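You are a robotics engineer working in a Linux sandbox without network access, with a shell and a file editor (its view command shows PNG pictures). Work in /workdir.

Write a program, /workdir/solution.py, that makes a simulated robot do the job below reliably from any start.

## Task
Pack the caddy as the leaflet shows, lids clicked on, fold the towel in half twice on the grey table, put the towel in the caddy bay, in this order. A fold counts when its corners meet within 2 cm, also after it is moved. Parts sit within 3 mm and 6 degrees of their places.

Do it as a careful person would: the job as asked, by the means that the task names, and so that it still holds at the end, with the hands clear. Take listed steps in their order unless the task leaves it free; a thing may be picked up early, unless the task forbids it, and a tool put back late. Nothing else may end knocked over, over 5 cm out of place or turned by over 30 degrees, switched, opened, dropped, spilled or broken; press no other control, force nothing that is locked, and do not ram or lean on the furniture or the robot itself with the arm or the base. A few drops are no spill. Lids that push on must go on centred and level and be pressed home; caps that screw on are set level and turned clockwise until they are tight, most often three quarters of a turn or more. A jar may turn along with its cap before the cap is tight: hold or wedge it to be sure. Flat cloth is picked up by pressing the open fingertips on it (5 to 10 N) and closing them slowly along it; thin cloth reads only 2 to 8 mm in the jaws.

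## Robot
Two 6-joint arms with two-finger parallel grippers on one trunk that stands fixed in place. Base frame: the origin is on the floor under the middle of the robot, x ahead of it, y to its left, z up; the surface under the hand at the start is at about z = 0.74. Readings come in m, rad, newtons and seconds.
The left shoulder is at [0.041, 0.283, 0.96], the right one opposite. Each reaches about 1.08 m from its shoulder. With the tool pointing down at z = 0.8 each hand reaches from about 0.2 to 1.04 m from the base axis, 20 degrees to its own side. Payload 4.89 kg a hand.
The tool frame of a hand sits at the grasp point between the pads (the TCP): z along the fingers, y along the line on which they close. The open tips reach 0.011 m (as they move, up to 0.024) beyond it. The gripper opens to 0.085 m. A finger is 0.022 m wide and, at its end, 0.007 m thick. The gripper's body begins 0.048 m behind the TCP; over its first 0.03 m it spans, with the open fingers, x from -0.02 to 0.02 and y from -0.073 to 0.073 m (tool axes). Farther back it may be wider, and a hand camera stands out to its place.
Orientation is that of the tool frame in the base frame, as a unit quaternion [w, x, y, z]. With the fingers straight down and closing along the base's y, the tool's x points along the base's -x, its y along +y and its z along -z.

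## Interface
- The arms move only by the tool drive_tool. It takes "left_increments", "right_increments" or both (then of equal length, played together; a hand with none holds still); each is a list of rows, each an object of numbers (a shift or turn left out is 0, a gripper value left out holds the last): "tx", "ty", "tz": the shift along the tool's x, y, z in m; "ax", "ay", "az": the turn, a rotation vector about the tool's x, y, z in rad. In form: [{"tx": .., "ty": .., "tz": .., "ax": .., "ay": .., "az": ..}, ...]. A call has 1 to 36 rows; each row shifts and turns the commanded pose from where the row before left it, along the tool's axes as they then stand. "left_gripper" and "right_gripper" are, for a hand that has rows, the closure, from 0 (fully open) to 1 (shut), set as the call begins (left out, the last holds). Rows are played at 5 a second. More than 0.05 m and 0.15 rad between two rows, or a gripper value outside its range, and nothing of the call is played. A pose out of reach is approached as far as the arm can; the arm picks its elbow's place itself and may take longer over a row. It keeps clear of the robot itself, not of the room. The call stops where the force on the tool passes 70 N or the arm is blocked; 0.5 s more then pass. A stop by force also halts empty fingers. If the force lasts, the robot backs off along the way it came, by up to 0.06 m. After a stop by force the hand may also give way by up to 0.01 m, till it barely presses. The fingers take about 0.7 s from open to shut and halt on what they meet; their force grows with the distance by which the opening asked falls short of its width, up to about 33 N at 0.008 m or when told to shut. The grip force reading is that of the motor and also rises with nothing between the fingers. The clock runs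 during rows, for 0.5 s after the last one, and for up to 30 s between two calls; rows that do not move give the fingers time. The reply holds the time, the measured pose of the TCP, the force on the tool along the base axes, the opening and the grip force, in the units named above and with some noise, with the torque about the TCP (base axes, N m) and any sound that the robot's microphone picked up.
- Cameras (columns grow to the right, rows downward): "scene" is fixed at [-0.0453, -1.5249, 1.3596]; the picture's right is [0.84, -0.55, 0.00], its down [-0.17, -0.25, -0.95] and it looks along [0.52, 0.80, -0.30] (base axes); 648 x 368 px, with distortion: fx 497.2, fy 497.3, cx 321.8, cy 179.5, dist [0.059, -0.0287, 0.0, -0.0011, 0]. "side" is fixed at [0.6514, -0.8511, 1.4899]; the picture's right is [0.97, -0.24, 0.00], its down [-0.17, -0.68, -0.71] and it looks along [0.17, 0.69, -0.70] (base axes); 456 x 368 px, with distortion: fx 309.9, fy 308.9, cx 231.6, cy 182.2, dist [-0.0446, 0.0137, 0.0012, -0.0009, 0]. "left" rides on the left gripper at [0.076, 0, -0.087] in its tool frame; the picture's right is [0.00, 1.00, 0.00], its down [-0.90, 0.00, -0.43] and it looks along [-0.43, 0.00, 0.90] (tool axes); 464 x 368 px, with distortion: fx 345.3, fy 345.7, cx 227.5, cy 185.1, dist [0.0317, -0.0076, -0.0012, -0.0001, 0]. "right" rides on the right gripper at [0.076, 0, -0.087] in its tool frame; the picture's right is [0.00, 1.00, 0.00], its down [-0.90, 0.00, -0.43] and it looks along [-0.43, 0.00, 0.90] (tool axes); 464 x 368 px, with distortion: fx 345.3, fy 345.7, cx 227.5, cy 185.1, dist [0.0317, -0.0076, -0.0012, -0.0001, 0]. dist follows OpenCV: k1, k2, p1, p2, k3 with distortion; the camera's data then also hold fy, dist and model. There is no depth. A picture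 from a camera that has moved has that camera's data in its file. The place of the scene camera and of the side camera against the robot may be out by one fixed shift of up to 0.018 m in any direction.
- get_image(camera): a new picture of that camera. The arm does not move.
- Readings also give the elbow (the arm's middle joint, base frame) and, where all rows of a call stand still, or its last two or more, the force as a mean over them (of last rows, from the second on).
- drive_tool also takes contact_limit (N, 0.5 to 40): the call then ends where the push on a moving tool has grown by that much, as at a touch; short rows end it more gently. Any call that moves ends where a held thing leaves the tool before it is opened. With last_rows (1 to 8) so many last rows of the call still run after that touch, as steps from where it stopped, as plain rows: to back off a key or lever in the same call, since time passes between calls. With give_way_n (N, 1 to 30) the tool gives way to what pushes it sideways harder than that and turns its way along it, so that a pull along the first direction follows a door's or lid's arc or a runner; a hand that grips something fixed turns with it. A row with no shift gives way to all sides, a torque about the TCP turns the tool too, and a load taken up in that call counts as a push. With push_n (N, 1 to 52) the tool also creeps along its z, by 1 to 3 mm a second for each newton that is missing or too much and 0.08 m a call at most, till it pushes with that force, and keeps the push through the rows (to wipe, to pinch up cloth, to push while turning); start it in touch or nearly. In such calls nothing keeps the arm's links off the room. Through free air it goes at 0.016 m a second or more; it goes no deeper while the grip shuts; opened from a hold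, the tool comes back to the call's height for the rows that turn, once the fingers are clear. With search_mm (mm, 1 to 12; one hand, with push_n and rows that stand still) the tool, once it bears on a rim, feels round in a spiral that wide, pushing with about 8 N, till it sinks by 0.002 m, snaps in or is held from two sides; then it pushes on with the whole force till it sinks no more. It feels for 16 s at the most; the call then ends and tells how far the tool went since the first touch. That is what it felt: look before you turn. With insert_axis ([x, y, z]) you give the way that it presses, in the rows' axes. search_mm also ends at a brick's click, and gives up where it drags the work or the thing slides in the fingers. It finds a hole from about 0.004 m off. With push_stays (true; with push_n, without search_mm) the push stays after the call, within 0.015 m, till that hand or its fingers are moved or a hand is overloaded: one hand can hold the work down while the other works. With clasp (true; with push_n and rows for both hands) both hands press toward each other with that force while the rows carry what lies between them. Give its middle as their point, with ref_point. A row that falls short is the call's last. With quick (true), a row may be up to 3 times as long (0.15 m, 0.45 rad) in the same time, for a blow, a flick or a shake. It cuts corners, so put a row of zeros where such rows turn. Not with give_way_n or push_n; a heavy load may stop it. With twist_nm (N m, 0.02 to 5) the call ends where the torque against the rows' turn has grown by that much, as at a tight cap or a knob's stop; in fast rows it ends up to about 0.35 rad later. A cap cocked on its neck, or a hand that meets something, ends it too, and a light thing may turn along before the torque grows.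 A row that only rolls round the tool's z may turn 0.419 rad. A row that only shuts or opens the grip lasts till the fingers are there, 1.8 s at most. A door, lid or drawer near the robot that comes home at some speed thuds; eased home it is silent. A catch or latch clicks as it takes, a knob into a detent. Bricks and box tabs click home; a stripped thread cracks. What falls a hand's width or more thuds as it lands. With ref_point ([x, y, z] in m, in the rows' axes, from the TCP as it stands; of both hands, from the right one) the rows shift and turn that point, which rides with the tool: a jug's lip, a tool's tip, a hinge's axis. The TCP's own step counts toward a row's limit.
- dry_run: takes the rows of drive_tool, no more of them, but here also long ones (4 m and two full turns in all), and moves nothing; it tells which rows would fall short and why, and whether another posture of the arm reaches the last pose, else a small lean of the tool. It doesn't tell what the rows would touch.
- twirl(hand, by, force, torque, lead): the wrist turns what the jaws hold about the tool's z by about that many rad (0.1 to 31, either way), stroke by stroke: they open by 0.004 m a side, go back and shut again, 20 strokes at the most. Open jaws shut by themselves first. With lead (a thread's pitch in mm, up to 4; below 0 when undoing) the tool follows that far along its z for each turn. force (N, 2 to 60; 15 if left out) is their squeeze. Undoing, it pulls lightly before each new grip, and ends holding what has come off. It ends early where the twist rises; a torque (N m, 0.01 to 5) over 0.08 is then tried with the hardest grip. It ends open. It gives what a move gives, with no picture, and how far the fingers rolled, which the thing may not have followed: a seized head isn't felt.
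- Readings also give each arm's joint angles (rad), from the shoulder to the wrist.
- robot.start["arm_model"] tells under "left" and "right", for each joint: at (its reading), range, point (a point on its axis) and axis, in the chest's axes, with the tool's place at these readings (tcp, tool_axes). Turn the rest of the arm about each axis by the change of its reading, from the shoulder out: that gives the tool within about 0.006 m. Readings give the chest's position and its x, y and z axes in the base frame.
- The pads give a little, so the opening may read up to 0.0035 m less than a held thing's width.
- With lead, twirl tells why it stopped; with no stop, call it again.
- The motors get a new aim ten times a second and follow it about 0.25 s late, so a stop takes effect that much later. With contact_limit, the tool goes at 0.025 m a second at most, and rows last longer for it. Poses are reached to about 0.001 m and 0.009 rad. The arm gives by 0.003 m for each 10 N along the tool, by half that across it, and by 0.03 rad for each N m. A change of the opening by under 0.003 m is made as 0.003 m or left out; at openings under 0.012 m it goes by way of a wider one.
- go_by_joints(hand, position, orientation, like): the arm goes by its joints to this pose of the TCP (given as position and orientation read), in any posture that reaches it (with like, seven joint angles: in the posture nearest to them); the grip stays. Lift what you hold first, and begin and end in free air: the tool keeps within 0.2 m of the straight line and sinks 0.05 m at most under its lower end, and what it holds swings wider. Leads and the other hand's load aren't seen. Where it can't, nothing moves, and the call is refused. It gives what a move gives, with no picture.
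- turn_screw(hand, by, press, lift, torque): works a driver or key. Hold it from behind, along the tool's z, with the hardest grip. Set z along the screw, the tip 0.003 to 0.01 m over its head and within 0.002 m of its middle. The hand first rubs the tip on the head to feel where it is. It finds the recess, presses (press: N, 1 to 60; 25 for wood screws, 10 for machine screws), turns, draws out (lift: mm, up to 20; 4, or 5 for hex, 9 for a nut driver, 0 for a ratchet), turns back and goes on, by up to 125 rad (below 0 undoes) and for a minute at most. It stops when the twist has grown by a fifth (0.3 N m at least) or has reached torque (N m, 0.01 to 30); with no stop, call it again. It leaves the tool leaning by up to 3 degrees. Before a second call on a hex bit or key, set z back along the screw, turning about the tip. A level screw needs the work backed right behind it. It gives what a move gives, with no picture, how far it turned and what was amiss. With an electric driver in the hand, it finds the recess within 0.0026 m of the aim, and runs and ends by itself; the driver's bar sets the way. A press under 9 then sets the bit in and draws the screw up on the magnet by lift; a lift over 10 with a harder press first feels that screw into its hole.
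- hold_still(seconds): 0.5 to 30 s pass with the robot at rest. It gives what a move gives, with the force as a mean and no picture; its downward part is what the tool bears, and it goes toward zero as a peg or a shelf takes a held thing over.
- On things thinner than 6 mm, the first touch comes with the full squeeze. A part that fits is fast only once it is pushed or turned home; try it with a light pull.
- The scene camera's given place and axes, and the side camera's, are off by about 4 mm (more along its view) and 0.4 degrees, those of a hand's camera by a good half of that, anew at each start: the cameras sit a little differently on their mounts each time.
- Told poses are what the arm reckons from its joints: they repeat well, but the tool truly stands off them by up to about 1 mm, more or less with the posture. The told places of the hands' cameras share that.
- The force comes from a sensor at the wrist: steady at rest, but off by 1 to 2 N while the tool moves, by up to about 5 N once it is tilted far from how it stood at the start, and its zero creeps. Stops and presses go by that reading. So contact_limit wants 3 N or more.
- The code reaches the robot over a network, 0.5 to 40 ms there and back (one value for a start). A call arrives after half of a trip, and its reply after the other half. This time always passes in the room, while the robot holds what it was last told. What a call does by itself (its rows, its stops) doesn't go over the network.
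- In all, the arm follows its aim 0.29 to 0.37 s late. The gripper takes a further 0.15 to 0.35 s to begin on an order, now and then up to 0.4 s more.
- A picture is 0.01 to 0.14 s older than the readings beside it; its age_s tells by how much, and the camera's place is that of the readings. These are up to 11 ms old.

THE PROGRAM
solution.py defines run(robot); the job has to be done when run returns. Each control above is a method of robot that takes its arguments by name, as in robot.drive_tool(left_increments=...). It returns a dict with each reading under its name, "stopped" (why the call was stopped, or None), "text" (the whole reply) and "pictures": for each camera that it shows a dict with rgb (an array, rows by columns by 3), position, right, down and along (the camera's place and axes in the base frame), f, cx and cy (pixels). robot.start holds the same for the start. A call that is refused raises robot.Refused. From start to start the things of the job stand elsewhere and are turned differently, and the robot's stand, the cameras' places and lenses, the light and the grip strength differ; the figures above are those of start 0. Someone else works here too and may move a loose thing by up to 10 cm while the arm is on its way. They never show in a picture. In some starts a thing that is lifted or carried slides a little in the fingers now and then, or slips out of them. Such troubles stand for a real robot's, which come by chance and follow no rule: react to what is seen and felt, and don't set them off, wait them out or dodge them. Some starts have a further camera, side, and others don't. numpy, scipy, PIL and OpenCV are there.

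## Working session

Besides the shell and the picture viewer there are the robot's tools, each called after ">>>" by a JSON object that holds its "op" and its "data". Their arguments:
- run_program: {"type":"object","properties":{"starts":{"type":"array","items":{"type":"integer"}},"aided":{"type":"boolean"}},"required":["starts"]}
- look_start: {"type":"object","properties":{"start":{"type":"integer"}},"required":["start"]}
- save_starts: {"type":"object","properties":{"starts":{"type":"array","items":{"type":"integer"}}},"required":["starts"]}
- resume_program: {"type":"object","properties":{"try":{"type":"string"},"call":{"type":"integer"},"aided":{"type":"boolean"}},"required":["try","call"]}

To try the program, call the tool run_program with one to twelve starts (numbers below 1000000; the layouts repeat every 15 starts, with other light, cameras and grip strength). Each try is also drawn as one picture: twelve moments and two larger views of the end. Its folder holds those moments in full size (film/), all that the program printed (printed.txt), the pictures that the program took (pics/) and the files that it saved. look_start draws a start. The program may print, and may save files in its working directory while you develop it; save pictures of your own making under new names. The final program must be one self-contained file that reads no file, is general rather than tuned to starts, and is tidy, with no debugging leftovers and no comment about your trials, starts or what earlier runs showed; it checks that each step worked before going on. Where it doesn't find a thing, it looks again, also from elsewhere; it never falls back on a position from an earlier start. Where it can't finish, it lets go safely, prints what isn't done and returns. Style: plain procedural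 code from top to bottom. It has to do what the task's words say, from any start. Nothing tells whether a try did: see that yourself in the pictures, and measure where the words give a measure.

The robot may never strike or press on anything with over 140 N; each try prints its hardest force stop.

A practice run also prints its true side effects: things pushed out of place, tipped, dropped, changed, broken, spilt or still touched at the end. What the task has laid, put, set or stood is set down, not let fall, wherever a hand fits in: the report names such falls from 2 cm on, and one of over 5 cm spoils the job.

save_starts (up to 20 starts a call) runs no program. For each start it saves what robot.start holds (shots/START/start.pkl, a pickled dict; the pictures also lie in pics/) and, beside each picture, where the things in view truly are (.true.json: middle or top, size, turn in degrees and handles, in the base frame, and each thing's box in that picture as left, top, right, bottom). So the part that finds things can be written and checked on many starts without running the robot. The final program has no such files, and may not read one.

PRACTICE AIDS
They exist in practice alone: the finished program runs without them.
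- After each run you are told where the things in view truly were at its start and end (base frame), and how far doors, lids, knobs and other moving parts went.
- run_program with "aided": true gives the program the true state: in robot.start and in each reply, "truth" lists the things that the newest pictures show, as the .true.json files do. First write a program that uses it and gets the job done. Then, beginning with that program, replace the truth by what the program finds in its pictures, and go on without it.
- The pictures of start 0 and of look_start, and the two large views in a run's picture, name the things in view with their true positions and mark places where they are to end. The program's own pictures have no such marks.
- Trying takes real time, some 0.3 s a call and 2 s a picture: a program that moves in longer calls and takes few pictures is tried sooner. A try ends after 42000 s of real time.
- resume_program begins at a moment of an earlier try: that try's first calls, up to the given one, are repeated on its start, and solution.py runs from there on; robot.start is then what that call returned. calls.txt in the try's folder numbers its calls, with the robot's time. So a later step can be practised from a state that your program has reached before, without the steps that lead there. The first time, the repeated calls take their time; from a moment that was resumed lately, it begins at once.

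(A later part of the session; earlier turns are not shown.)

```bash
cd /workdir && ls && wc -l src/*.py && cat build.sh && cat src/a_head.py src/b_motion.py
```

```text
__pycache__
build.sh
fake.py
final.py
geo.py
mont.py
off.py
pics
pk.py
runs
shots
solution.py
src
src_v1
start0
t_acc.py
t_c.py
t_e.py
t_l.py
t_model.py
t_pack.py
t_plan.py
t_towel.py
t_vis.py
t_w.py
t_x.py
t_y.py
t_z.py
tc.py
tl.sh
v
   175 src/a_head.py
    95 src/b_motion.py
   471 src/c_vision.py
   605 src/d_pack.py
    77 src/dev.py
   419 src/e_towel.py
    19 src/x1.py
    23 src/x2.py
    71 src/x3.py
    36 src/x4.py
    62 src/x_base.py
     9 src/z_run.py
  2062 total
#!/bin/bash
cd /workdir
cat src/a_head.py src/b_motion.py src/c_vision.py src/d_pack.py $(ls src/e_towel.py 2>/dev/null) src/z_run.py > final.py
cat final.py src/dev.py $@ > solution.py
python3 -m py_compile solution.py
"""Pack the training caddy, fold the towel in half twice and lay it in the caddy's bay.

Lengths are in metres and angles in radians.
A place is (x, y, heading) on the table.
A pose of a hand is (x, y, z, lean x, lean y, yaw): the tool points down, is turned by the yaw
and is then swung by the lean, a level vector that points where the fingertips swing to.
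"""
import cv2
import numpy as np
from scipy.ndimage import maximum_filter1d, minimum_filter1d, uniform_filter1d
from scipy.optimize import least_squares
from scipy.sparse import coo_matrix
from scipy.sparse.csgraph import dijkstra
from scipy.spatial import cKDTree
from scipy.spatial.transform import Rotation

TABLE = 0.74
HANDS = ("left", "right")
SIDE = {"left": 1, "right": -1}
DEGREE = np.pi / 180

# The arms and grippers.
PAN_AXIS = {"left": np.array([0.06, 0.42, 0.96]), "right": np.array([0.06, -0.42, 0.96])}
INWARD = {"left": -0.134, "right": 0.134}
ARM, WRIST, TOOL = 0.817, 0.1, 0.242
FULL_OPENING = 0.085
POINTING_DOWN = np.diag([-1.0, 1.0, -1.0])

# The caddy, from the middle of its bay: x toward the bottle row, y to the left.
CADDY_FLOOR = TABLE + 0.004
ROW_X, ROW_TOP, PITCH = 0.1286, TABLE + 0.06, 0.068
POCKET = (-0.0253, -0.1635)
BAY_TOP = TABLE + 0.04
RACK_TOP = TABLE + 0.022

# The parts.
DIVIDER_HEIGHT, DIVIDER_GRIP = 0.076, 0.024
BOTTLE_HEIGHT, NECK = 0.14, 0.041
LID_WIDTH, LID_HEIGHT, SPOUT_TOP = 0.047, 0.017, 0.034
LID_SEAT = CADDY_FLOOR + BOTTLE_HEIGHT - 0.012
WATCH_LENGTH, WATCH_WIDTH, WATCH_HEIGHT, DISPLAY_X = 0.064, 0.049, 0.02, 0.0103
COLOURS = ("red", "yellow", "green", "orange")
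TOWEL_LENGTH, TOWEL_WIDTH, LAYER = 0.414, 0.274, 0.005
DIAGONAL = np.hypot(TOWEL_LENGTH, TOWEL_WIDTH)
WATCH, DIVIDER = ("stopwatch", "black"), ("divider", "grey")
BOTTLES, LIDS = ([(kind, colour) for colour in COLOURS] for kind in ("bottle", "lid"))

# The grip on the towel's faces where its hem overhangs the table.
LEVEL = 68 * DEGREE
OVERHANG, HEM_DEPTH, HEM_INSET, AJAR = 0.019, 0.026, 0.034, 0.028
BITE = 0.038

# The room that the parts take: half sides, rounding and height.
SIZES = {"bottle": (0.0, 0.0, 0.028, BOTTLE_HEIGHT), "lid": (0.0, 0.0, 0.024, SPOUT_TOP),
         "stopwatch": (0.014, 0.006, 0.018, WATCH_HEIGHT)}

# Hue (degrees), its tolerance, and the least and most saturation.
PAINT = {"red": (358, 8, 0.58, 1.0), "orange": (16, 9, 0.62, 1.0), "yellow": (45, 13, 0.6, 1.0),
         "green": (128, 30, 0.4, 1.0), "blue": (210, 22, 0.27, 1.0), "pink": (343, 20, 0.2, 0.8),
         "brown": (31, 12, 0.35, 0.8)}

state = {}


class Trouble(Exception):
    """A step did not go as meant."""


# ---------------------------------------------------------------- geometry

def heading(angle):
    return np.array([np.cos(angle), np.sin(angle)])


def bearing(vector):
    return np.arctan2(vector[1], vector[0])


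def wrapped(angle, period=2 * np.pi):
    return (angle + period / 2) % period - period / 2


def length(vector):
    return np.linalg.norm(vector, axis=-1)


def unit(vector):
    return vector / np.maximum(length(vector), 1e-12)[..., None]


def placed(place, points):
    """Points of a thing's own frame in the base frame; heights stay as they are."""
    points = np.array(points, float)
    c, s = heading(place[2])
    points[..., :2] = points[..., :2] @ np.array([[c, s], [-s, c]]) + place[:2]
    return points


def relative(place, points):
    """Table points of the base frame in a thing's own frame."""
    return placed((0.0, 0.0, -place[2]), np.asarray(points)[..., :2] - place[:2])


def pose_at(point, yaw=0.0, tilt=0.0):
    """The pose with the TCP at a point and the fingertips swung away from the hand's camera."""
    return np.array([*point, *(tilt * heading(yaw)), yaw], float)


def swing(lean):
    return Rotation.from_rotvec(lean @ [[0.0, -1.0, 0.0], [1.0, 0.0, 0.0]]).as_matrix()


def tool_axes(pose):
    return swing(pose[..., 3:5]) @ Rotation.from_rotvec(pose[..., 5:] * [0.0, 0.0, 1.0]).as_matrix() @ POINTING_DOWN


def shifted(pose, shift):
    return pose + np.array([*shift, 0.0, 0.0, 0.0])


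def raised(pose, by):
    return shifted(pose, (0.0, 0.0, by))


def at_height(pose, z):
    return raised(pose, z - pose[2])


def backed(pose, by):
    return shifted(pose, -by * tool_axes(pose)[:, 2])


def tip_reach(opening):
    """How far the fingertips stand beyond the TCP."""
    return np.sqrt(0.057 ** 2 - (opening / 2 - 0.005) ** 2) - 0.0325


def tips_at(point, yaw, tilt, opening):
    """The pose that has the middle between the fingertips at a point."""
    return backed(pose_at(point, yaw, tilt), tip_reach(opening))


def outward_yaw(hand, point):
    """The heading of the upright plane in which an arm reaches out to a point."""
    offset = point[:2] - PAN_AXIS[hand][:2]
    return bearing(offset) - np.arcsin(INWARD[hand] / length(offset))


def wrist_joints(hand, pose):
    """The middles of the three wrist joints, from the hand back to the forearm."""
    along = tool_axes(pose)[:, 2]
    last = pose[:3] - TOOL * along
    across = np.array([*heading(outward_yaw(hand, last) + np.pi / 2), 0.0])
    middle = last - WRIST * unit(np.cross(along, across))
    return np.array([last, middle, middle - INWARD[hand] * across])


def spare_reach(hand, pose):
    """How much of the arm's length is left over at a pose; below zero it can't be reached."""
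    last, middle, first = wrist_joints(hand, pose)
    if tool_axes(pose)[:, 0] @ unit(middle - last) < np.cos(165 * DEGREE):
        return -1.0
    return ARM - length(first - PAN_AXIS[hand])


def within_reach(hand, pose, spare=0.012):
    """The pose, drawn toward the shoulder as far as the arm needs it."""
    inward = -unit(pose[:2] - PAN_AXIS[hand][:2])
    for _ in range(150):
        if spare_reach(hand, pose) >= spare:
            break
        pose = shifted(pose, (*(0.003 * inward), 0.0))
    return pose


# ---------------------------------------------------------------- moving

def reading(hand, name):
    return np.array(state["reply"][f"{hand}_{name}"], float)


def pose_of(hand):
    w, x, y, z = reading(hand, "orientation")
    axes = Rotation.from_quat([x, y, z, w]).as_matrix()
    lean = unit(axes[:2, 2]) * np.arctan2(length(axes[:2, 2]), -axes[2, 2])
    return np.array([*reading(hand, "position"), *lean, bearing(-(swing(lean).T @ axes)[:, 0])])


def tips_of(hand):
    return backed(pose_of(hand), -tip_reach(reading(hand, "opening")))[:3]


def row_between(first, second):
    axes = tool_axes(first)
    turn = Rotation.from_matrix(axes.T @ tool_axes(second)).as_rotvec()
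    values = [*(axes.T @ (second[:3] - first[:3])), *turn]
    return {name: float(value) for name, value in zip(("tx", "ty", "tz", "ax", "ay", "az"), values)}


def drive(rows, openings, **options):
    """Play rows for one hand or both; True if they all ran."""
    for hand, opening in openings.items():
        options[hand + "_gripper"] = float(np.clip(1 - opening / FULL_OPENING, 0.0, 1.0))
    for first in range(0, len(next(iter(rows.values()))), 36):
        part = {hand + "_increments": rows[hand][first:first + 36] for hand in rows}
        state["reply"] = state["robot"].drive_tool(**part, **options)
        state["heard"] += " ".join(line for line in state["reply"]["text"].splitlines() if line.startswith("heard"))
        if state["held"] and "left the tool" in str(state["reply"]["stopped"]):
            state["held"] = None
            raise Trouble("what the hand held slipped out of the fingers")
        if state["reply"]["stopped"]:
            return False
    return True


def follow(paths, step=0.045, rest=0, openings=None, **options):
    """Take each hand through its poses, in step with the other; True if nothing stopped them."""
    now = {hand: pose_of(hand) for hand in paths}
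    rows = {hand: [] for hand in paths}
    for goals in zip(*paths.values()):
        changes = {hand: goal - now[hand] for hand, goal in zip(paths, goals)}
        count = 1
        for change in changes.values():
            turn = np.hypot(length(change[3:5]), change[5])
            count = max(count, int(np.ceil(max(length(change[:3]) / step, turn / 0.135))))
        for hand, change in changes.items():
            poses = [now[hand] + change * k / count for k in range(count + 1)]
            rows[hand] += [row_between(a, b) for a, b in zip(poses, poses[1:])]
            now[hand] = poses[-1]
    rows = {hand: rows[hand] + [{"tx": 0.0}] * rest for hand in rows}
    return drive(rows, openings or {}, **options)


def move_hands(paths, **options):
    """Go through free air and make sure that the hands got there."""
    while not follow(paths, **options):
        if "left the tool" not in state["reply"]["stopped"]:
            raise Trouble("a move was stopped: " + state["reply"]["stopped"])
    for hand, path in paths.items():
        if length(pose_of(hand)[:3] - path[-1][:3]) > 0.02:
            raise Trouble(f"the {hand} hand fell short of its goal")


def move(hand, *poses, opening=None, **options):
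    move_hands({hand: poses}, openings={} if opening is None else {hand: opening}, **options)


def settle(hand, pose):
    """Take out what is left between the hand and a pose close by."""
    for _ in range(3):
        if length(pose_of(hand)[:2] - pose[:2]) < 0.00025:
            break
        move(hand, pose, rest=1)


def feel(hand, pose, limit=5.0, step=0.004):
    """Go slowly toward a pose; True if the hand met something on the way."""
    return not follow({hand: [pose]}, step=step, contact_limit=limit)


def wait(hands, count, opening=None, **options):
    openings = {} if opening is None else {hand: opening for hand in hands}
    return drive({hand: [{"tx": 0.0}] * count for hand in hands}, openings, **options)


def set_jaws(hand, opening):
    wait([hand], 1, opening)
    return float(reading(hand, "opening"))
```

```bash
cd /workdir && cat src/c_vision.py
```

```text
# ---------------------------------------------------------------- seeing

def make_view(picture, hand, pose, opening):
    """A picture without distortion or colour cast, with its camera and what the fingers hide."""
    lens = np.array([[picture["f"], 0, picture["cx"]], [0, picture.get("fy", picture["f"]), picture["cy"]],
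                     [0, 0, 1.0]])
    size = picture["rgb"].shape[1::-1]
    maps = cv2.initUndistortRectifyMap(lens, np.array(picture.get("dist", np.zeros(5)), float), None, lens,
                                       size, cv2.CV_32FC1)
    rgb = cv2.remap(picture["rgb"].astype(np.float32), *maps, cv2.INTER_CUBIC, borderMode=cv2.BORDER_REPLICATE)
    view = {"hand": hand, "lens": lens, "size": size, "position": np.array(picture["position"], float),
            "axes": np.array([picture["right"], picture["down"], picture["along"]], float)}
    view["clear"] = np.zeros(size[::-1], np.uint8)
    view["clear"][3:-3, 3:-3] = 1
    for side in (-1, 1):
        finger = [(x * half, side * (opening / 2 + y), tip_reach(opening) + z) for x in (-1, 1)
                  for half, y, z in ((0.013, -0.002, 0.001), (0.013, 0.009, 0.001), (0.014, 0.021, -0.025),
                                     (0.018, 0.062 - opening / 3, -0.06), (0.013, -0.003, -0.06))]
        corners = project(view, pose[:3] + np.array(finger) @ tool_axes(pose).T)
        cv2.fillConvexPoly(view["clear"], cv2.convexHull(corners.astype(np.int32)), 0)
    if hand not in state["white"]:
        pixels = cv2.blur(rgb, (5, 5))[view["clear"] > 0]
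        top = pixels.max(1)
        grey = np.median(pixels[(pixels.min(1) > 0.78 * top) & (top > 50) & (top < 235)], axis=0)
        state["white"][hand] = (grey / grey.mean()).astype(np.float32)
    view["rgb"] = np.maximum(rgb, 0) / state["white"][hand]
    view["grey"] = view["rgb"].mean(2)
    view["hsv"] = cv2.cvtColor(cv2.GaussianBlur(view["rgb"], (0, 0), 0.8), cv2.COLOR_RGB2HSV)
    return view


def look(hand):
    picture = state["robot"].get_image(camera=hand)["pictures"][hand]
    return make_view(picture, hand, pose_of(hand), float(reading(hand, "opening")))


def camera(view):
    """Position and axes of the view's camera, put right by what is known of its mount."""
    mount = state["mount"][view["hand"]]
    return view["position"] + mount[:3] @ view["axes"], Rotation.from_rotvec(mount[3:]).as_matrix() @ view["axes"]


def project(view, points):
    position, axes = camera(view)
    seen = (np.asarray(points, float) - position) @ (view["lens"] @ axes).T
    return seen[..., :2] / np.maximum(seen[..., 2:], 0.01)


def on_level(view, pixels, z):
    """Where the lines of sight through pixels meet the level plane at height z."""
    position, axes = camera(view)
    pixels = np.asarray(pixels, float)
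    sight = np.concatenate([pixels, np.ones_like(pixels[..., :1])], -1) @ np.linalg.inv(view["lens"] @ axes).T
    return (position + sight * (z - position[2]) / np.minimum(sight[..., 2:], -1e-6))[..., :2]


def sample(image, pixels):
    pixels = np.asarray(pixels, np.float32)
    flat = pixels.reshape(-1, pixels.shape[-2], 2)
    values = cv2.remap(image.astype(np.float32), flat[..., 0], flat[..., 1], cv2.INTER_LINEAR)
    return values.reshape(pixels.shape[:-1] + image.shape[2:])


def plan_grid(middle, half_x, half_y, cell):
    """Table points as a picture: x grows with the row and y with the column."""
    xs, ys = (np.arange(-half, half, cell) for half in (half_x, half_y))
    return np.stack(np.meshgrid(xs + middle[0], ys + middle[1], indexing="ij"), -1)


def plan_view(view, image, grid, z):
    return sample(image, project(view, np.dstack([grid, np.full(grid.shape[:2], z)])))


def painted(view, colour):
    hue, tolerance, least, most = PAINT[colour]
    h, s, v = cv2.split(view["hsv"])
    return ((np.abs(wrapped(h - hue, 360)) < tolerance) & (s > least) & (s <= most) & (v > 14)
            & (view["clear"] > 0)).astype(np.uint8)


def tint(view, colour):
    """How much of a colour each pixel has, in a measure that mixes evenly across a blurred edge."""
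    pure = cv2.cvtColor(np.array([[[PAINT[colour][0], 1, 1]]], np.float32), cv2.COLOR_HSV2RGB)[0, 0]
    return view["rgb"] @ unit(pure - pure.mean())


def blobs(mask, least):
    """The pixels (column, row) of each patch of a mask, the largest first."""
    count, labels, stats, _ = cv2.connectedComponentsWithStats(mask.astype(np.uint8))
    order = sorted(range(1, count), key=lambda k: -stats[k, cv2.CC_STAT_AREA])
    return [np.argwhere(labels == k)[:, ::-1] for k in order if stats[k, cv2.CC_STAT_AREA] >= least]


def disc_mean(image, radius):
    reach = int(np.ceil(radius))
    disc = (np.hypot(*np.mgrid[-reach:reach + 1, -reach:reach + 1]) <= radius).astype(np.float32)
    return cv2.filter2D(image.astype(np.float32), -1, disc / disc.sum(), borderType=cv2.BORDER_CONSTANT)


# A shape is a list of convex parts; each part is given by the closed loops that span it.

def loop(corners, spacing):
    corners = np.array(corners, float)
    return np.concatenate([np.linspace(a, b, max(1, int(length(b - a) / spacing)), endpoint=False)
                           for a, b in zip(corners, np.roll(corners, -1, 0))])


def box_part(x0, x1, y0, y1, heights, spacing):
    return [loop([(x0, y0, z), (x1, y0, z), (x1, y1, z), (x0, y1, z)], spacing) for z in heights]


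def round_shape(profile):
    angles = np.arange(60) * np.pi / 30
    rings = [np.c_[radius * heading(angles).T, np.full(60, z)] for radius, z in profile]
    return [[a, b] for a, b in zip(rings, rings[1:])]


def caddy_shape():
    return [box_part(-0.096, 0.1, -0.1375, 0.1375, (TABLE, BAY_TOP), 0.005),
            box_part(0.094, 0.165, -0.1375, 0.1375, (TABLE, ROW_TOP), 0.005),
            box_part(-0.064, 0.0134, -0.1925, -0.135, (TABLE, TABLE + 0.0125), 0.005)]


def bottle_shape(foot):
    profile = [(0.028, z) for z in np.arange(0.003, 0.065, 0.01)]
    profile += [(0.027, 0.072), (0.025, 0.087), (0.027, 0.102), (0.028, 0.112), (NECK / 2, 0.124),
                (NECK / 2, 0.132), (NECK / 2, BOTTLE_HEIGHT)]
    return round_shape([(radius, foot + z) for radius, z in profile])


def lid_shape(foot):
    return round_shape([(LID_WIDTH / 2, foot), (LID_WIDTH / 2, foot + LID_HEIGHT - 0.001)])


def display_shape(foot):
    return [box_part(DISPLAY_X - 0.0083, DISPLAY_X + 0.0083, -0.0174, 0.0174, [foot + WATCH_HEIGHT], 0.001)]


def divider_shape(foot):
    """The bright upper edge of a divider: its top and the two bevels."""
    edge = [(-0.0315, 0.056), (-0.0157, DIVIDER_HEIGHT), (0.0157, DIVIDER_HEIGHT), (0.0315, 0.056)]
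    return [[loop([(x0, -0.0015, foot + z0), (x1, -0.0015, foot + z1), (x1, 0.0015, foot + z1),
                   (x0, 0.0015, foot + z0)], 0.0007)] for (x0, z0), (x1, z1) in zip(edge, edge[1:])]


def outline(view, shape, place):
    """The points of a shape on its outline in a view, and the outward direction there."""
    fine = 3
    filled = np.zeros((view["size"][1] * fine, view["size"][0] * fine), np.uint8)
    points, ahead = [], []
    for part in shape:
        corners = (project(view, placed(place, np.concatenate(part))) + 0.5) * fine - 0.5
        cv2.fillConvexPoly(filled, cv2.convexHull(np.round(corners * 16).astype(np.int32)), 1, shift=4)
        for ring in part:
            points.append((ring + np.roll(ring, -1, 0)) / 2)
            ahead.append(np.roll(ring, -1, 0))
    points, ahead = np.concatenate(points), np.concatenate(ahead)
    pixels = project(view, placed(place, points))
    normals = unit(project(view, placed(place, ahead)) - pixels)[:, ::-1] * [1, -1]
    outer, inner = (sample(filled, (pixels + way * 0.7 * normals + 0.5) * fine - 0.5) > 0.5 for way in (1, -1))
    normals[outer] *= -1
    keep = (outer != inner) & (sample(view["clear"], pixels) > 0.99)
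    return points[keep], pixels[keep], normals[keep]


def find_edges(view, colour, pixels, normals, search):
    """How far out along each normal the thing ends, in pixels; not a number where that isn't seen.

    The thing is known by its colour or by being "light" or "dark" against what is around it.
    """
    steps = np.arange(-search - 2, search + 2.01, 0.5)
    lines = pixels[:, None] + steps[:, None] * normals[:, None]
    image = tint(view, colour) if colour in PAINT else view["grey"] * (1 if colour == "light" else -1)
    profile = sample(cv2.GaussianBlur(image, (0, 0), 0.7), lines)
    fall = (profile[:, :-2] - profile[:, 2:]) * (sample(view["clear"], lines)[:, 1:-1] > 0.99)
    if colour in PAINT:
        mask = painted(view, colour)
        inside, outside = (sample(mask, lines[:, 1:-1] + way * 2.5 * normals[:, None]) for way in (-1, 1))
        allowed = (inside > 0.5) & (outside < 0.5)
    else:
        allowed = np.ones(fall.shape, bool)
    allowed[:, :2] = allowed[:, -2:] = False
    rows = np.arange(len(pixels))
    best = np.clip(np.argmax(fall * allowed, 1), 1, fall.shape[1] - 2)
    before, peak, after = (fall[rows, best + k] for k in (-1, 0, 1))
    offsets = steps[best + 1] + 0.25 * (after - before) / np.maximum(2 * peak - before - after, 1e-6)
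    good = allowed[rows, best] & (peak >= np.maximum(before, after)) & (peak > (1.5 if colour in PAINT else 3.0))
    return np.where(good, offsets - 0.3 * (colour in PAINT), np.nan)


def fit(views, shape, colour, place, searches=(12, 5, 2.5), free="xyh"):
    """Fit a shape's outline to the edges in views.

    What may change: x, y, the heading (h), the height (z) and the mount of the views' camera (m).
    Gives the place, the change of height and the share of the outline that lies on an edge.
    """
    hand = views[0]["hand"]
    values = np.array([*place, 0.0, *state["mount"][hand]])
    chosen = np.array([name in free for name in "xyhzmmmmmm"])
    expected = np.array([0.05, 0.05, 0.3, 0.02, 0.003, 0.003, 0.003, 0.006, 0.006, 0.006])
    centre = np.array([*place, 0.0, *np.zeros(6)])
    share = 0.0

    def misses(trial, marks):
        values[chosen] = trial
        state["mount"][hand] = values[4:].copy()
        return np.concatenate([((project(view, placed(values, points + [0, 0, values[3]])) - edges) * normals).sum(1)
                               for view, points, edges, normals in marks] + [((values - centre) / expected)[chosen]])

    for search in searches:
        marks, total = [], 0
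        lifted = [[ring + [0, 0, values[3]] for ring in part] for part in shape]
        for view in views:
            points, pixels, normals = outline(view, lifted, values)
            if len(points) < 10:
                continue
            offsets = find_edges(view, colour, pixels, normals, search)
            seen = ~np.isnan(offsets)
            total += len(points)
            marks.append((view, points[seen] - [0, 0, values[3]], (pixels + offsets[:, None] * normals)[seen],
                          normals[seen]))
        if sum(len(mark[1]) for mark in marks) < 12:
            return values[:3], values[3], 0.0
        best = least_squares(misses, values[chosen], args=(marks,), loss="cauchy", f_scale=search / 4,
                             x_scale=expected[chosen], max_nfev=25).x
        share = np.sum(np.abs(misses(best, marks)[:-chosen.sum()]) < 1.5) / total
    return values[:3], values[3], share


# ---------------------------------------------------------------- finding the things

def table_grid(cell):
    return plan_grid((0.87, -0.12), 0.3, 0.78, cell)


def compartment(colour, aside=(0.0, 0.0)):
    """The place of a bottle in the caddy's row."""
    y = (1.5 - state["order"].index(colour)) * PITCH
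    return np.array([*placed(state["caddy"], np.add((ROW_X, y), aside)), state["caddy"][2]])


def ground(point):
    """The height of the table, or of the caddy's floor, at a point."""
    point = relative(state["caddy"], point)
    inside = np.all(np.abs(point - (0.034, 0.0)) < (0.129, 0.136)) or np.all(np.abs(point - POCKET) < (0.036, 0.027))
    return CADDY_FLOOR if inside else TABLE


def under_leaflet(points):
    """Which table points lie under or behind the leaflet, whose pictures look like the parts."""
    behind, aside = np.moveaxis(points - state["rack"][:2], -1, 0)
    return (behind > 0.1) & (np.abs(aside + 0.075) < 0.27)


def caddy_only(view):
    """The view without the bottles and lids that may stand before the caddy's outline."""
    covered = cv2.dilate(sum(painted(view, colour) for colour in COLOURS), np.ones((13, 13), np.uint8))
    return {**view, "clear": view["clear"] * (covered == 0)}


def past_bottles(view):
    """The view without what the bottles, where they are known, hide in it."""
    clear = view["clear"].copy()
    for thing in BOTTLES:
        place = compartment(thing[1]) if thing in state["stowed"] else state["loose"].get(thing)
        if place is not None:
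            top = LID_SEAT + LID_HEIGHT if ("lid", thing[1]) in state["stowed"] else CADDY_FLOOR + BOTTLE_HEIGHT
            corners = project(view, placed(place, np.concatenate(round_shape([(0.032, TABLE), (0.032, top)])[0])))
            cv2.fillConvexPoly(clear, cv2.convexHull(np.clip(corners, -9999, 9999).astype(np.int32)), 0)
    return {**view, "clear": clear}


def find_table_edge(view):
    """The x of the table's near edge, where the dark floor ends in a view from over the table."""
    grid = plan_grid(state["caddy"][:2] - (0.2, 0.0), 0.1, 0.2, 0.0005)
    grey, clear = (plan_view(view, image, grid, TABLE) for image in (view["grey"], view["clear"]))
    steps = np.log((grey[6:] + 8) / (grey[:-6] + 8)) * (clear[6:] * clear[:-6] > 0.99)
    return grid[3 + np.argmax(np.median(steps, 1)), 0, 0]


def find_caddy(view):
    """The caddy's place: blue just inside its outline and not just outside."""
    view, grid, guesses = caddy_only(view), table_grid(0.005), []
    blue, clear = (plan_view(view, image, grid, TABLE + 0.03) for image in (painted(view, "blue"), view["clear"]))
    for angle in np.arange(-30, 31, 4) * DEGREE:
        points = relative((0.0, 0.0, angle), plan_grid((0.0, 0.0), 0.25, 0.25, 0.005))
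        outside = (np.abs(points - (0.0345, 0.0)) - (0.1305, 0.1375)).max(-1)
        scores = cv2.filter2D(2 * blue - clear, -1, -np.sign(outside) * (np.abs(outside) < 0.03),
                              borderType=cv2.BORDER_CONSTANT)
        guesses.append((scores.max(), *grid[np.unravel_index(np.argmax(scores), scores.shape)], angle))
    place, _, share = fit([view], caddy_shape(), "blue", max(guesses)[1:], (16, 10, 5, 2.5))
    return place if share > 0.55 and len(outline(view, caddy_shape(), place)[0]) > 80 else None


def round_part(kind, foot):
    return bottle_shape(foot) if kind == "bottle" else lid_shape(foot)


def find_round(views, kind, colour):
    """The place of the bottle or the lid of a colour, outside the caddy's bottle row."""
    cell = 0.003
    grid = table_grid(cell)
    views = [past_bottles(view) if kind == "lid" else view for view in views]
    inside, seen, around = np.zeros((3, *grid.shape[:2]))
    for view in views:
        mask = painted(view, colour)
        for z in ((0.015, 0.045, 0.075, 0.11, 0.135) if kind == "bottle" else (0.01,)):
            paint, clear = (plan_view(view, image, grid, TABLE + z) for image in (mask, view["clear"]))
            inside += disc_mean(paint, 0.022 / cell)
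            seen += disc_mean(clear, 0.022 / cell)
            if kind == "lid":
                around += (25 * disc_mean(paint, 0.04 / cell) - 16 * disc_mean(paint, 0.032 / cell)) / 9
    score = (inside - 2 * around) / (seen + (1.0 if kind == "bottle" else 0.2))
    score[np.all(np.abs(relative(state["caddy"], grid) - (ROW_X, 0.0)) < (0.05, 0.15), axis=-1)] = 0
    score[under_leaflet(grid)] = 0
    for _ in range(3):
        point = grid[np.unravel_index(np.argmax(score), score.shape)]
        if score.max() < 0.4:
            break
        score[length(grid - point) < 0.03] = 0
        shape = round_part(kind, ground(point))
        for view in sorted(views, key=lambda view: -len(outline(view, shape, (*point, 0.0))[0])):
            place, _, share = fit([view], shape, colour, (*point, 0.0), (8, 4, 2.5), "xy")
            if share > 0.5 and length(place[:2] - point) < 0.015:
                return place
    return None


def find_watch(view, foot=TABLE):
    """The stopwatch's place, heading toward its buttons: a light display off the middle of a black case."""
    view, grid = past_bottles(view), table_grid(0.0015)
    grey, clear = (plan_view(view, image, grid, foot + WATCH_HEIGHT) for image in (view["grey"], view["clear"]))
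    red = plan_view(view, tint(view, "red") * painted(view, "red"), grid, foot + WATCH_HEIGHT / 2)
    dark = cv2.morphologyEx(grey, cv2.MORPH_OPEN, cv2.getStructuringElement(cv2.MORPH_ELLIPSE, (15, 15)))
    found = []
    for patch in blobs((grey > 1.7 * dark + 12) & (clear > 0.99) & ~under_leaflet(grid), 130):
        middle, sides, angle = cv2.minAreaRect(grid[patch[:, 1], patch[:, 0]].astype(np.float32))
        if not (0.028 < max(sides) < 0.042 and 0.011 < min(sides) < 0.024) or clear[length(grid - middle) < 0.035].mean() < 0.9:
            continue
        angle = angle * DEGREE + (np.pi / 2 if sides[0] > sides[1] else 0.0)
        signs = []
        for way in (angle, angle + np.pi):
            ahead, aside = np.moveaxis(relative((*middle, way), grid), -1, 0)
            buttons = np.hypot(ahead - 0.024, np.abs(aside) - 0.0105) < 0.005
            beyond_case = (np.abs(ahead - 0.034) < 0.004) & (np.abs(aside) < 0.01)
            signs.append(red[buttons].max(initial=0) + grey[beyond_case].sum() / 70)
        angle += np.pi * np.argmax(signs)
        place, _, share = fit([view], display_shape(foot), "light",
                              (*(middle - DISPLAY_X * heading(angle)), wrapped(angle)), (4, 2.5))
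        if share > 0.7:
            found.append((max(signs) - min(signs), place))
    return max(found, key=lambda item: item[0])[1] if found else None


def find_rack(view):
    """The place of the wooden rack behind the caddy, heading along its grooves."""
    grid = table_grid(0.002)
    wood = plan_view(view, painted(view, "brown"), grid, TABLE + 0.015) > 0.5
    wood = cv2.morphologyEx(wood.astype(np.uint8), cv2.MORPH_CLOSE, np.ones((9, 9), np.uint8))
    for patch in blobs(cv2.morphologyEx(wood, cv2.MORPH_OPEN, np.ones((9, 9), np.uint8)), 400):
        middle, sides, angle = cv2.minAreaRect(grid[patch[:, 1], patch[:, 0]].astype(np.float32))
        if 0.06 < max(sides) < 0.13 and 0.025 < min(sides) < 0.07:
            return np.array([*middle, wrapped(angle * DEGREE + (np.pi / 2 if sides[0] > sides[1] else 0.0), np.pi)])
    return None


def find_dividers(view, rack):
    """The places of the dividers in a view along the rack: thin light edges of a known course."""
    xs = np.linspace(-0.03, 0.03, 21)
    course = np.c_[xs, 0 * xs, CADDY_FLOOR + DIVIDER_HEIGHT - np.maximum(np.abs(xs) - 0.0157, 0) * 1.27]
    grid = plan_grid((0.0, 0.0), 0.036, 0.06, 0.001)
    grey = cv2.GaussianBlur(view["grey"], (0, 0), 1.0)
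    angles = rack[2] + np.arange(-12, 13, 3) * DEGREE
    scores = []
    for angle in angles:
        points = np.pad(placed(rack, grid), ((0, 0), (0, 0), (0, 1)))[:, :, None] + placed((0, 0, angle), course)
        across = np.array([*(0.0035 * heading(angle + np.pi / 2)), 0.0])
        edge, *flanks = (sample(grey, project(view, points + side * across)) for side in (0, -1, 1))
        scores.append(np.tanh(5 * (edge / (np.maximum(*flanks) + 1) - 1)).mean(-1))
    scores, found = np.array(scores), []
    for _ in range(3):
        k, row, column = np.unravel_index(np.argmax(scores), scores.shape)
        if scores[k, row, column] < 0.25:
            break
        scores[:, np.abs(grid[..., 1] - grid[row, column, 1]) < 0.025] = 0
        place, _, share = fit([view], divider_shape(CADDY_FLOOR), "light", (*placed(rack, grid[row, column]), angles[k]),
                              (3, 2, 1.5))
        if share > 0.5:
            found.append(place)
    return sorted(found, key=lambda place: place[1])


def towel_plan(view, cell, z=TABLE + 0.005):
    """A plan of the table, and in it the mask of the towel and of what the view shows."""
    grid = plan_grid((0.8, 0.0), 0.35, 0.7, cell)
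    mask = painted(view, "pink") & ((view["hsv"][..., 1] < 0.62) | (painted(view, "red") == 0))
    cloth, clear = (plan_view(view, image, grid, z) for image in (mask, view["clear"]))
    return grid, cv2.morphologyEx((cloth > 0.5).astype(np.uint8), cv2.MORPH_OPEN, np.ones((3, 3), np.uint8)), clear > 0.99


def find_towel(view, cell):
    """Points all over the towel."""
    grid, cloth, _ = towel_plan(view, cell)
    patches = blobs(cloth, 0.008 / cell ** 2)
    return grid[patches[0][:, 1], patches[0][:, 0]] if patches else None


def towel_outline(view, z=TABLE + 0.005):
    """The towel's outline, anticlockwise in steps of a millimetre, and which of its points are truly seen."""
    grid, cloth, clear = towel_plan(view, 0.001, z)
    contours = cv2.findContours(cloth, cv2.RETR_EXTERNAL, cv2.CHAIN_APPROX_NONE)[0]
    contour = max(contours, key=cv2.contourArea, default=None)
    if contour is None or cv2.contourArea(contour) < 600:
        raise Trouble("can't see the towel")
    columns, rows = contour[:, 0].T
    points = uniform_filter1d(grid[rows, columns], 3, axis=0, mode="wrap")
    seen = cv2.erode(clear.astype(np.uint8), np.ones((7, 7), np.uint8))[rows, columns] > 0
    gone = np.concatenate([[0.0], np.cumsum(length(np.diff(points, axis=0)))])
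    index = np.searchsorted(gone, np.arange(0.0, gone[-1], 0.001))
    return points[index], seen[index]


def towel_corners(points, seen, span=40):
    """The outward corners of an outline: the tip, the two edges' ways from it, its angle and its crookedness."""
    before, after = np.roll(points, span // 2, 0) - points, np.roll(points, -(span // 2), 0) - points
    angles = (bearing(before.T) - bearing(after.T)) % (2 * np.pi)
    corners = []
    for k in np.flatnonzero((angles < 135 * DEGREE) & (angles <= minimum_filter1d(angles, span, mode="wrap"))):
        sides = [np.take(np.arange(len(points)), k + way * np.arange(6, span), mode="wrap") for way in (1, -1)]
        sides = [points[side[seen[side]]] for side in sides]
        if not seen[k] or min(map(len, sides)) < 12:
            continue
        lines = [np.linalg.svd(side - side.mean(0), full_matrices=False) for side in sides]
        ways = np.array([axes[0] * np.sign(axes[0] @ (side.mean(0) - points[k])) for side, (_, _, axes) in zip(sides, lines)])
        normals = np.array([axes[1] for _, _, axes in lines])
        tip = np.linalg.lstsq(normals, [normal @ side.mean(0) for normal, side in zip(normals, sides)], rcond=None)[0]
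        corners.append({"tip": tip if length(tip - points[k]) < 0.006 else points[k], "ways": ways,
                        "angle": np.arccos(np.clip(ways[0] @ ways[1], -1, 1)), "index": k,
                        "crooked": max(spread[1] for _, spread, _ in lines) / np.sqrt(span) + length(tip - points[k]) / 5})
    return corners


def square_corner(points, seen, way):
    """Where two edges of an outline meet, toward a diagonal way; the tip itself may curl and isn't used."""
    offsets = np.abs(points - points[np.argmax(points @ way)])
    edges = [seen & (offsets[:, k] < 0.03) & (np.abs(offsets[:, 1 - k] - 0.046) < 0.02) for k in (0, 1)]
    if not all(edge.any() for edge in edges):
        raise Trouble("a corner of the towel isn't square")
    return np.array([np.median(points[edge, k]) for k, edge in enumerate(edges)])


def read_leaflet(view):
    """The colours of the four round bottle tops in the leaflet's plan, from the robot's left."""
    blue = painted(view, "blue") | (view["grey"] < 0.45 * np.percentile(view["grey"], 90))
    spots = []
    for colour in COLOURS:
        hue, tolerance = PAINT[colour][:2]
        h, s, _ = cv2.split(view["hsv"])
        for patch in blobs((np.abs(wrapped(h - hue, 360)) < tolerance + 2) & (s > 0.45) & (view["clear"] > 0), 50):
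            middle, radius = cv2.minEnclosingCircle(patch.astype(np.float32))
            ring = np.array(middle) + (1.2 * radius + 1) * heading(np.arange(24) * np.pi / 12).T
            if len(patch) > 0.55 * np.pi * radius ** 2 and sample(blue, ring).mean() > 0.5:
                spots.append((colour, np.array(middle), radius))
    for _, middle, radius in spots:
        row = [(on_level(view, pixel, TABLE)[1], colour) for colour, pixel, _ in spots
               if length(pixel - middle) < 9.5 * radius and abs(pixel[1] - middle[1]) < 1.5 * radius]
        if sorted(colour for _, colour in row) == sorted(COLOURS):
            return [colour for _, colour in sorted(row, reverse=True)]
    return None
```

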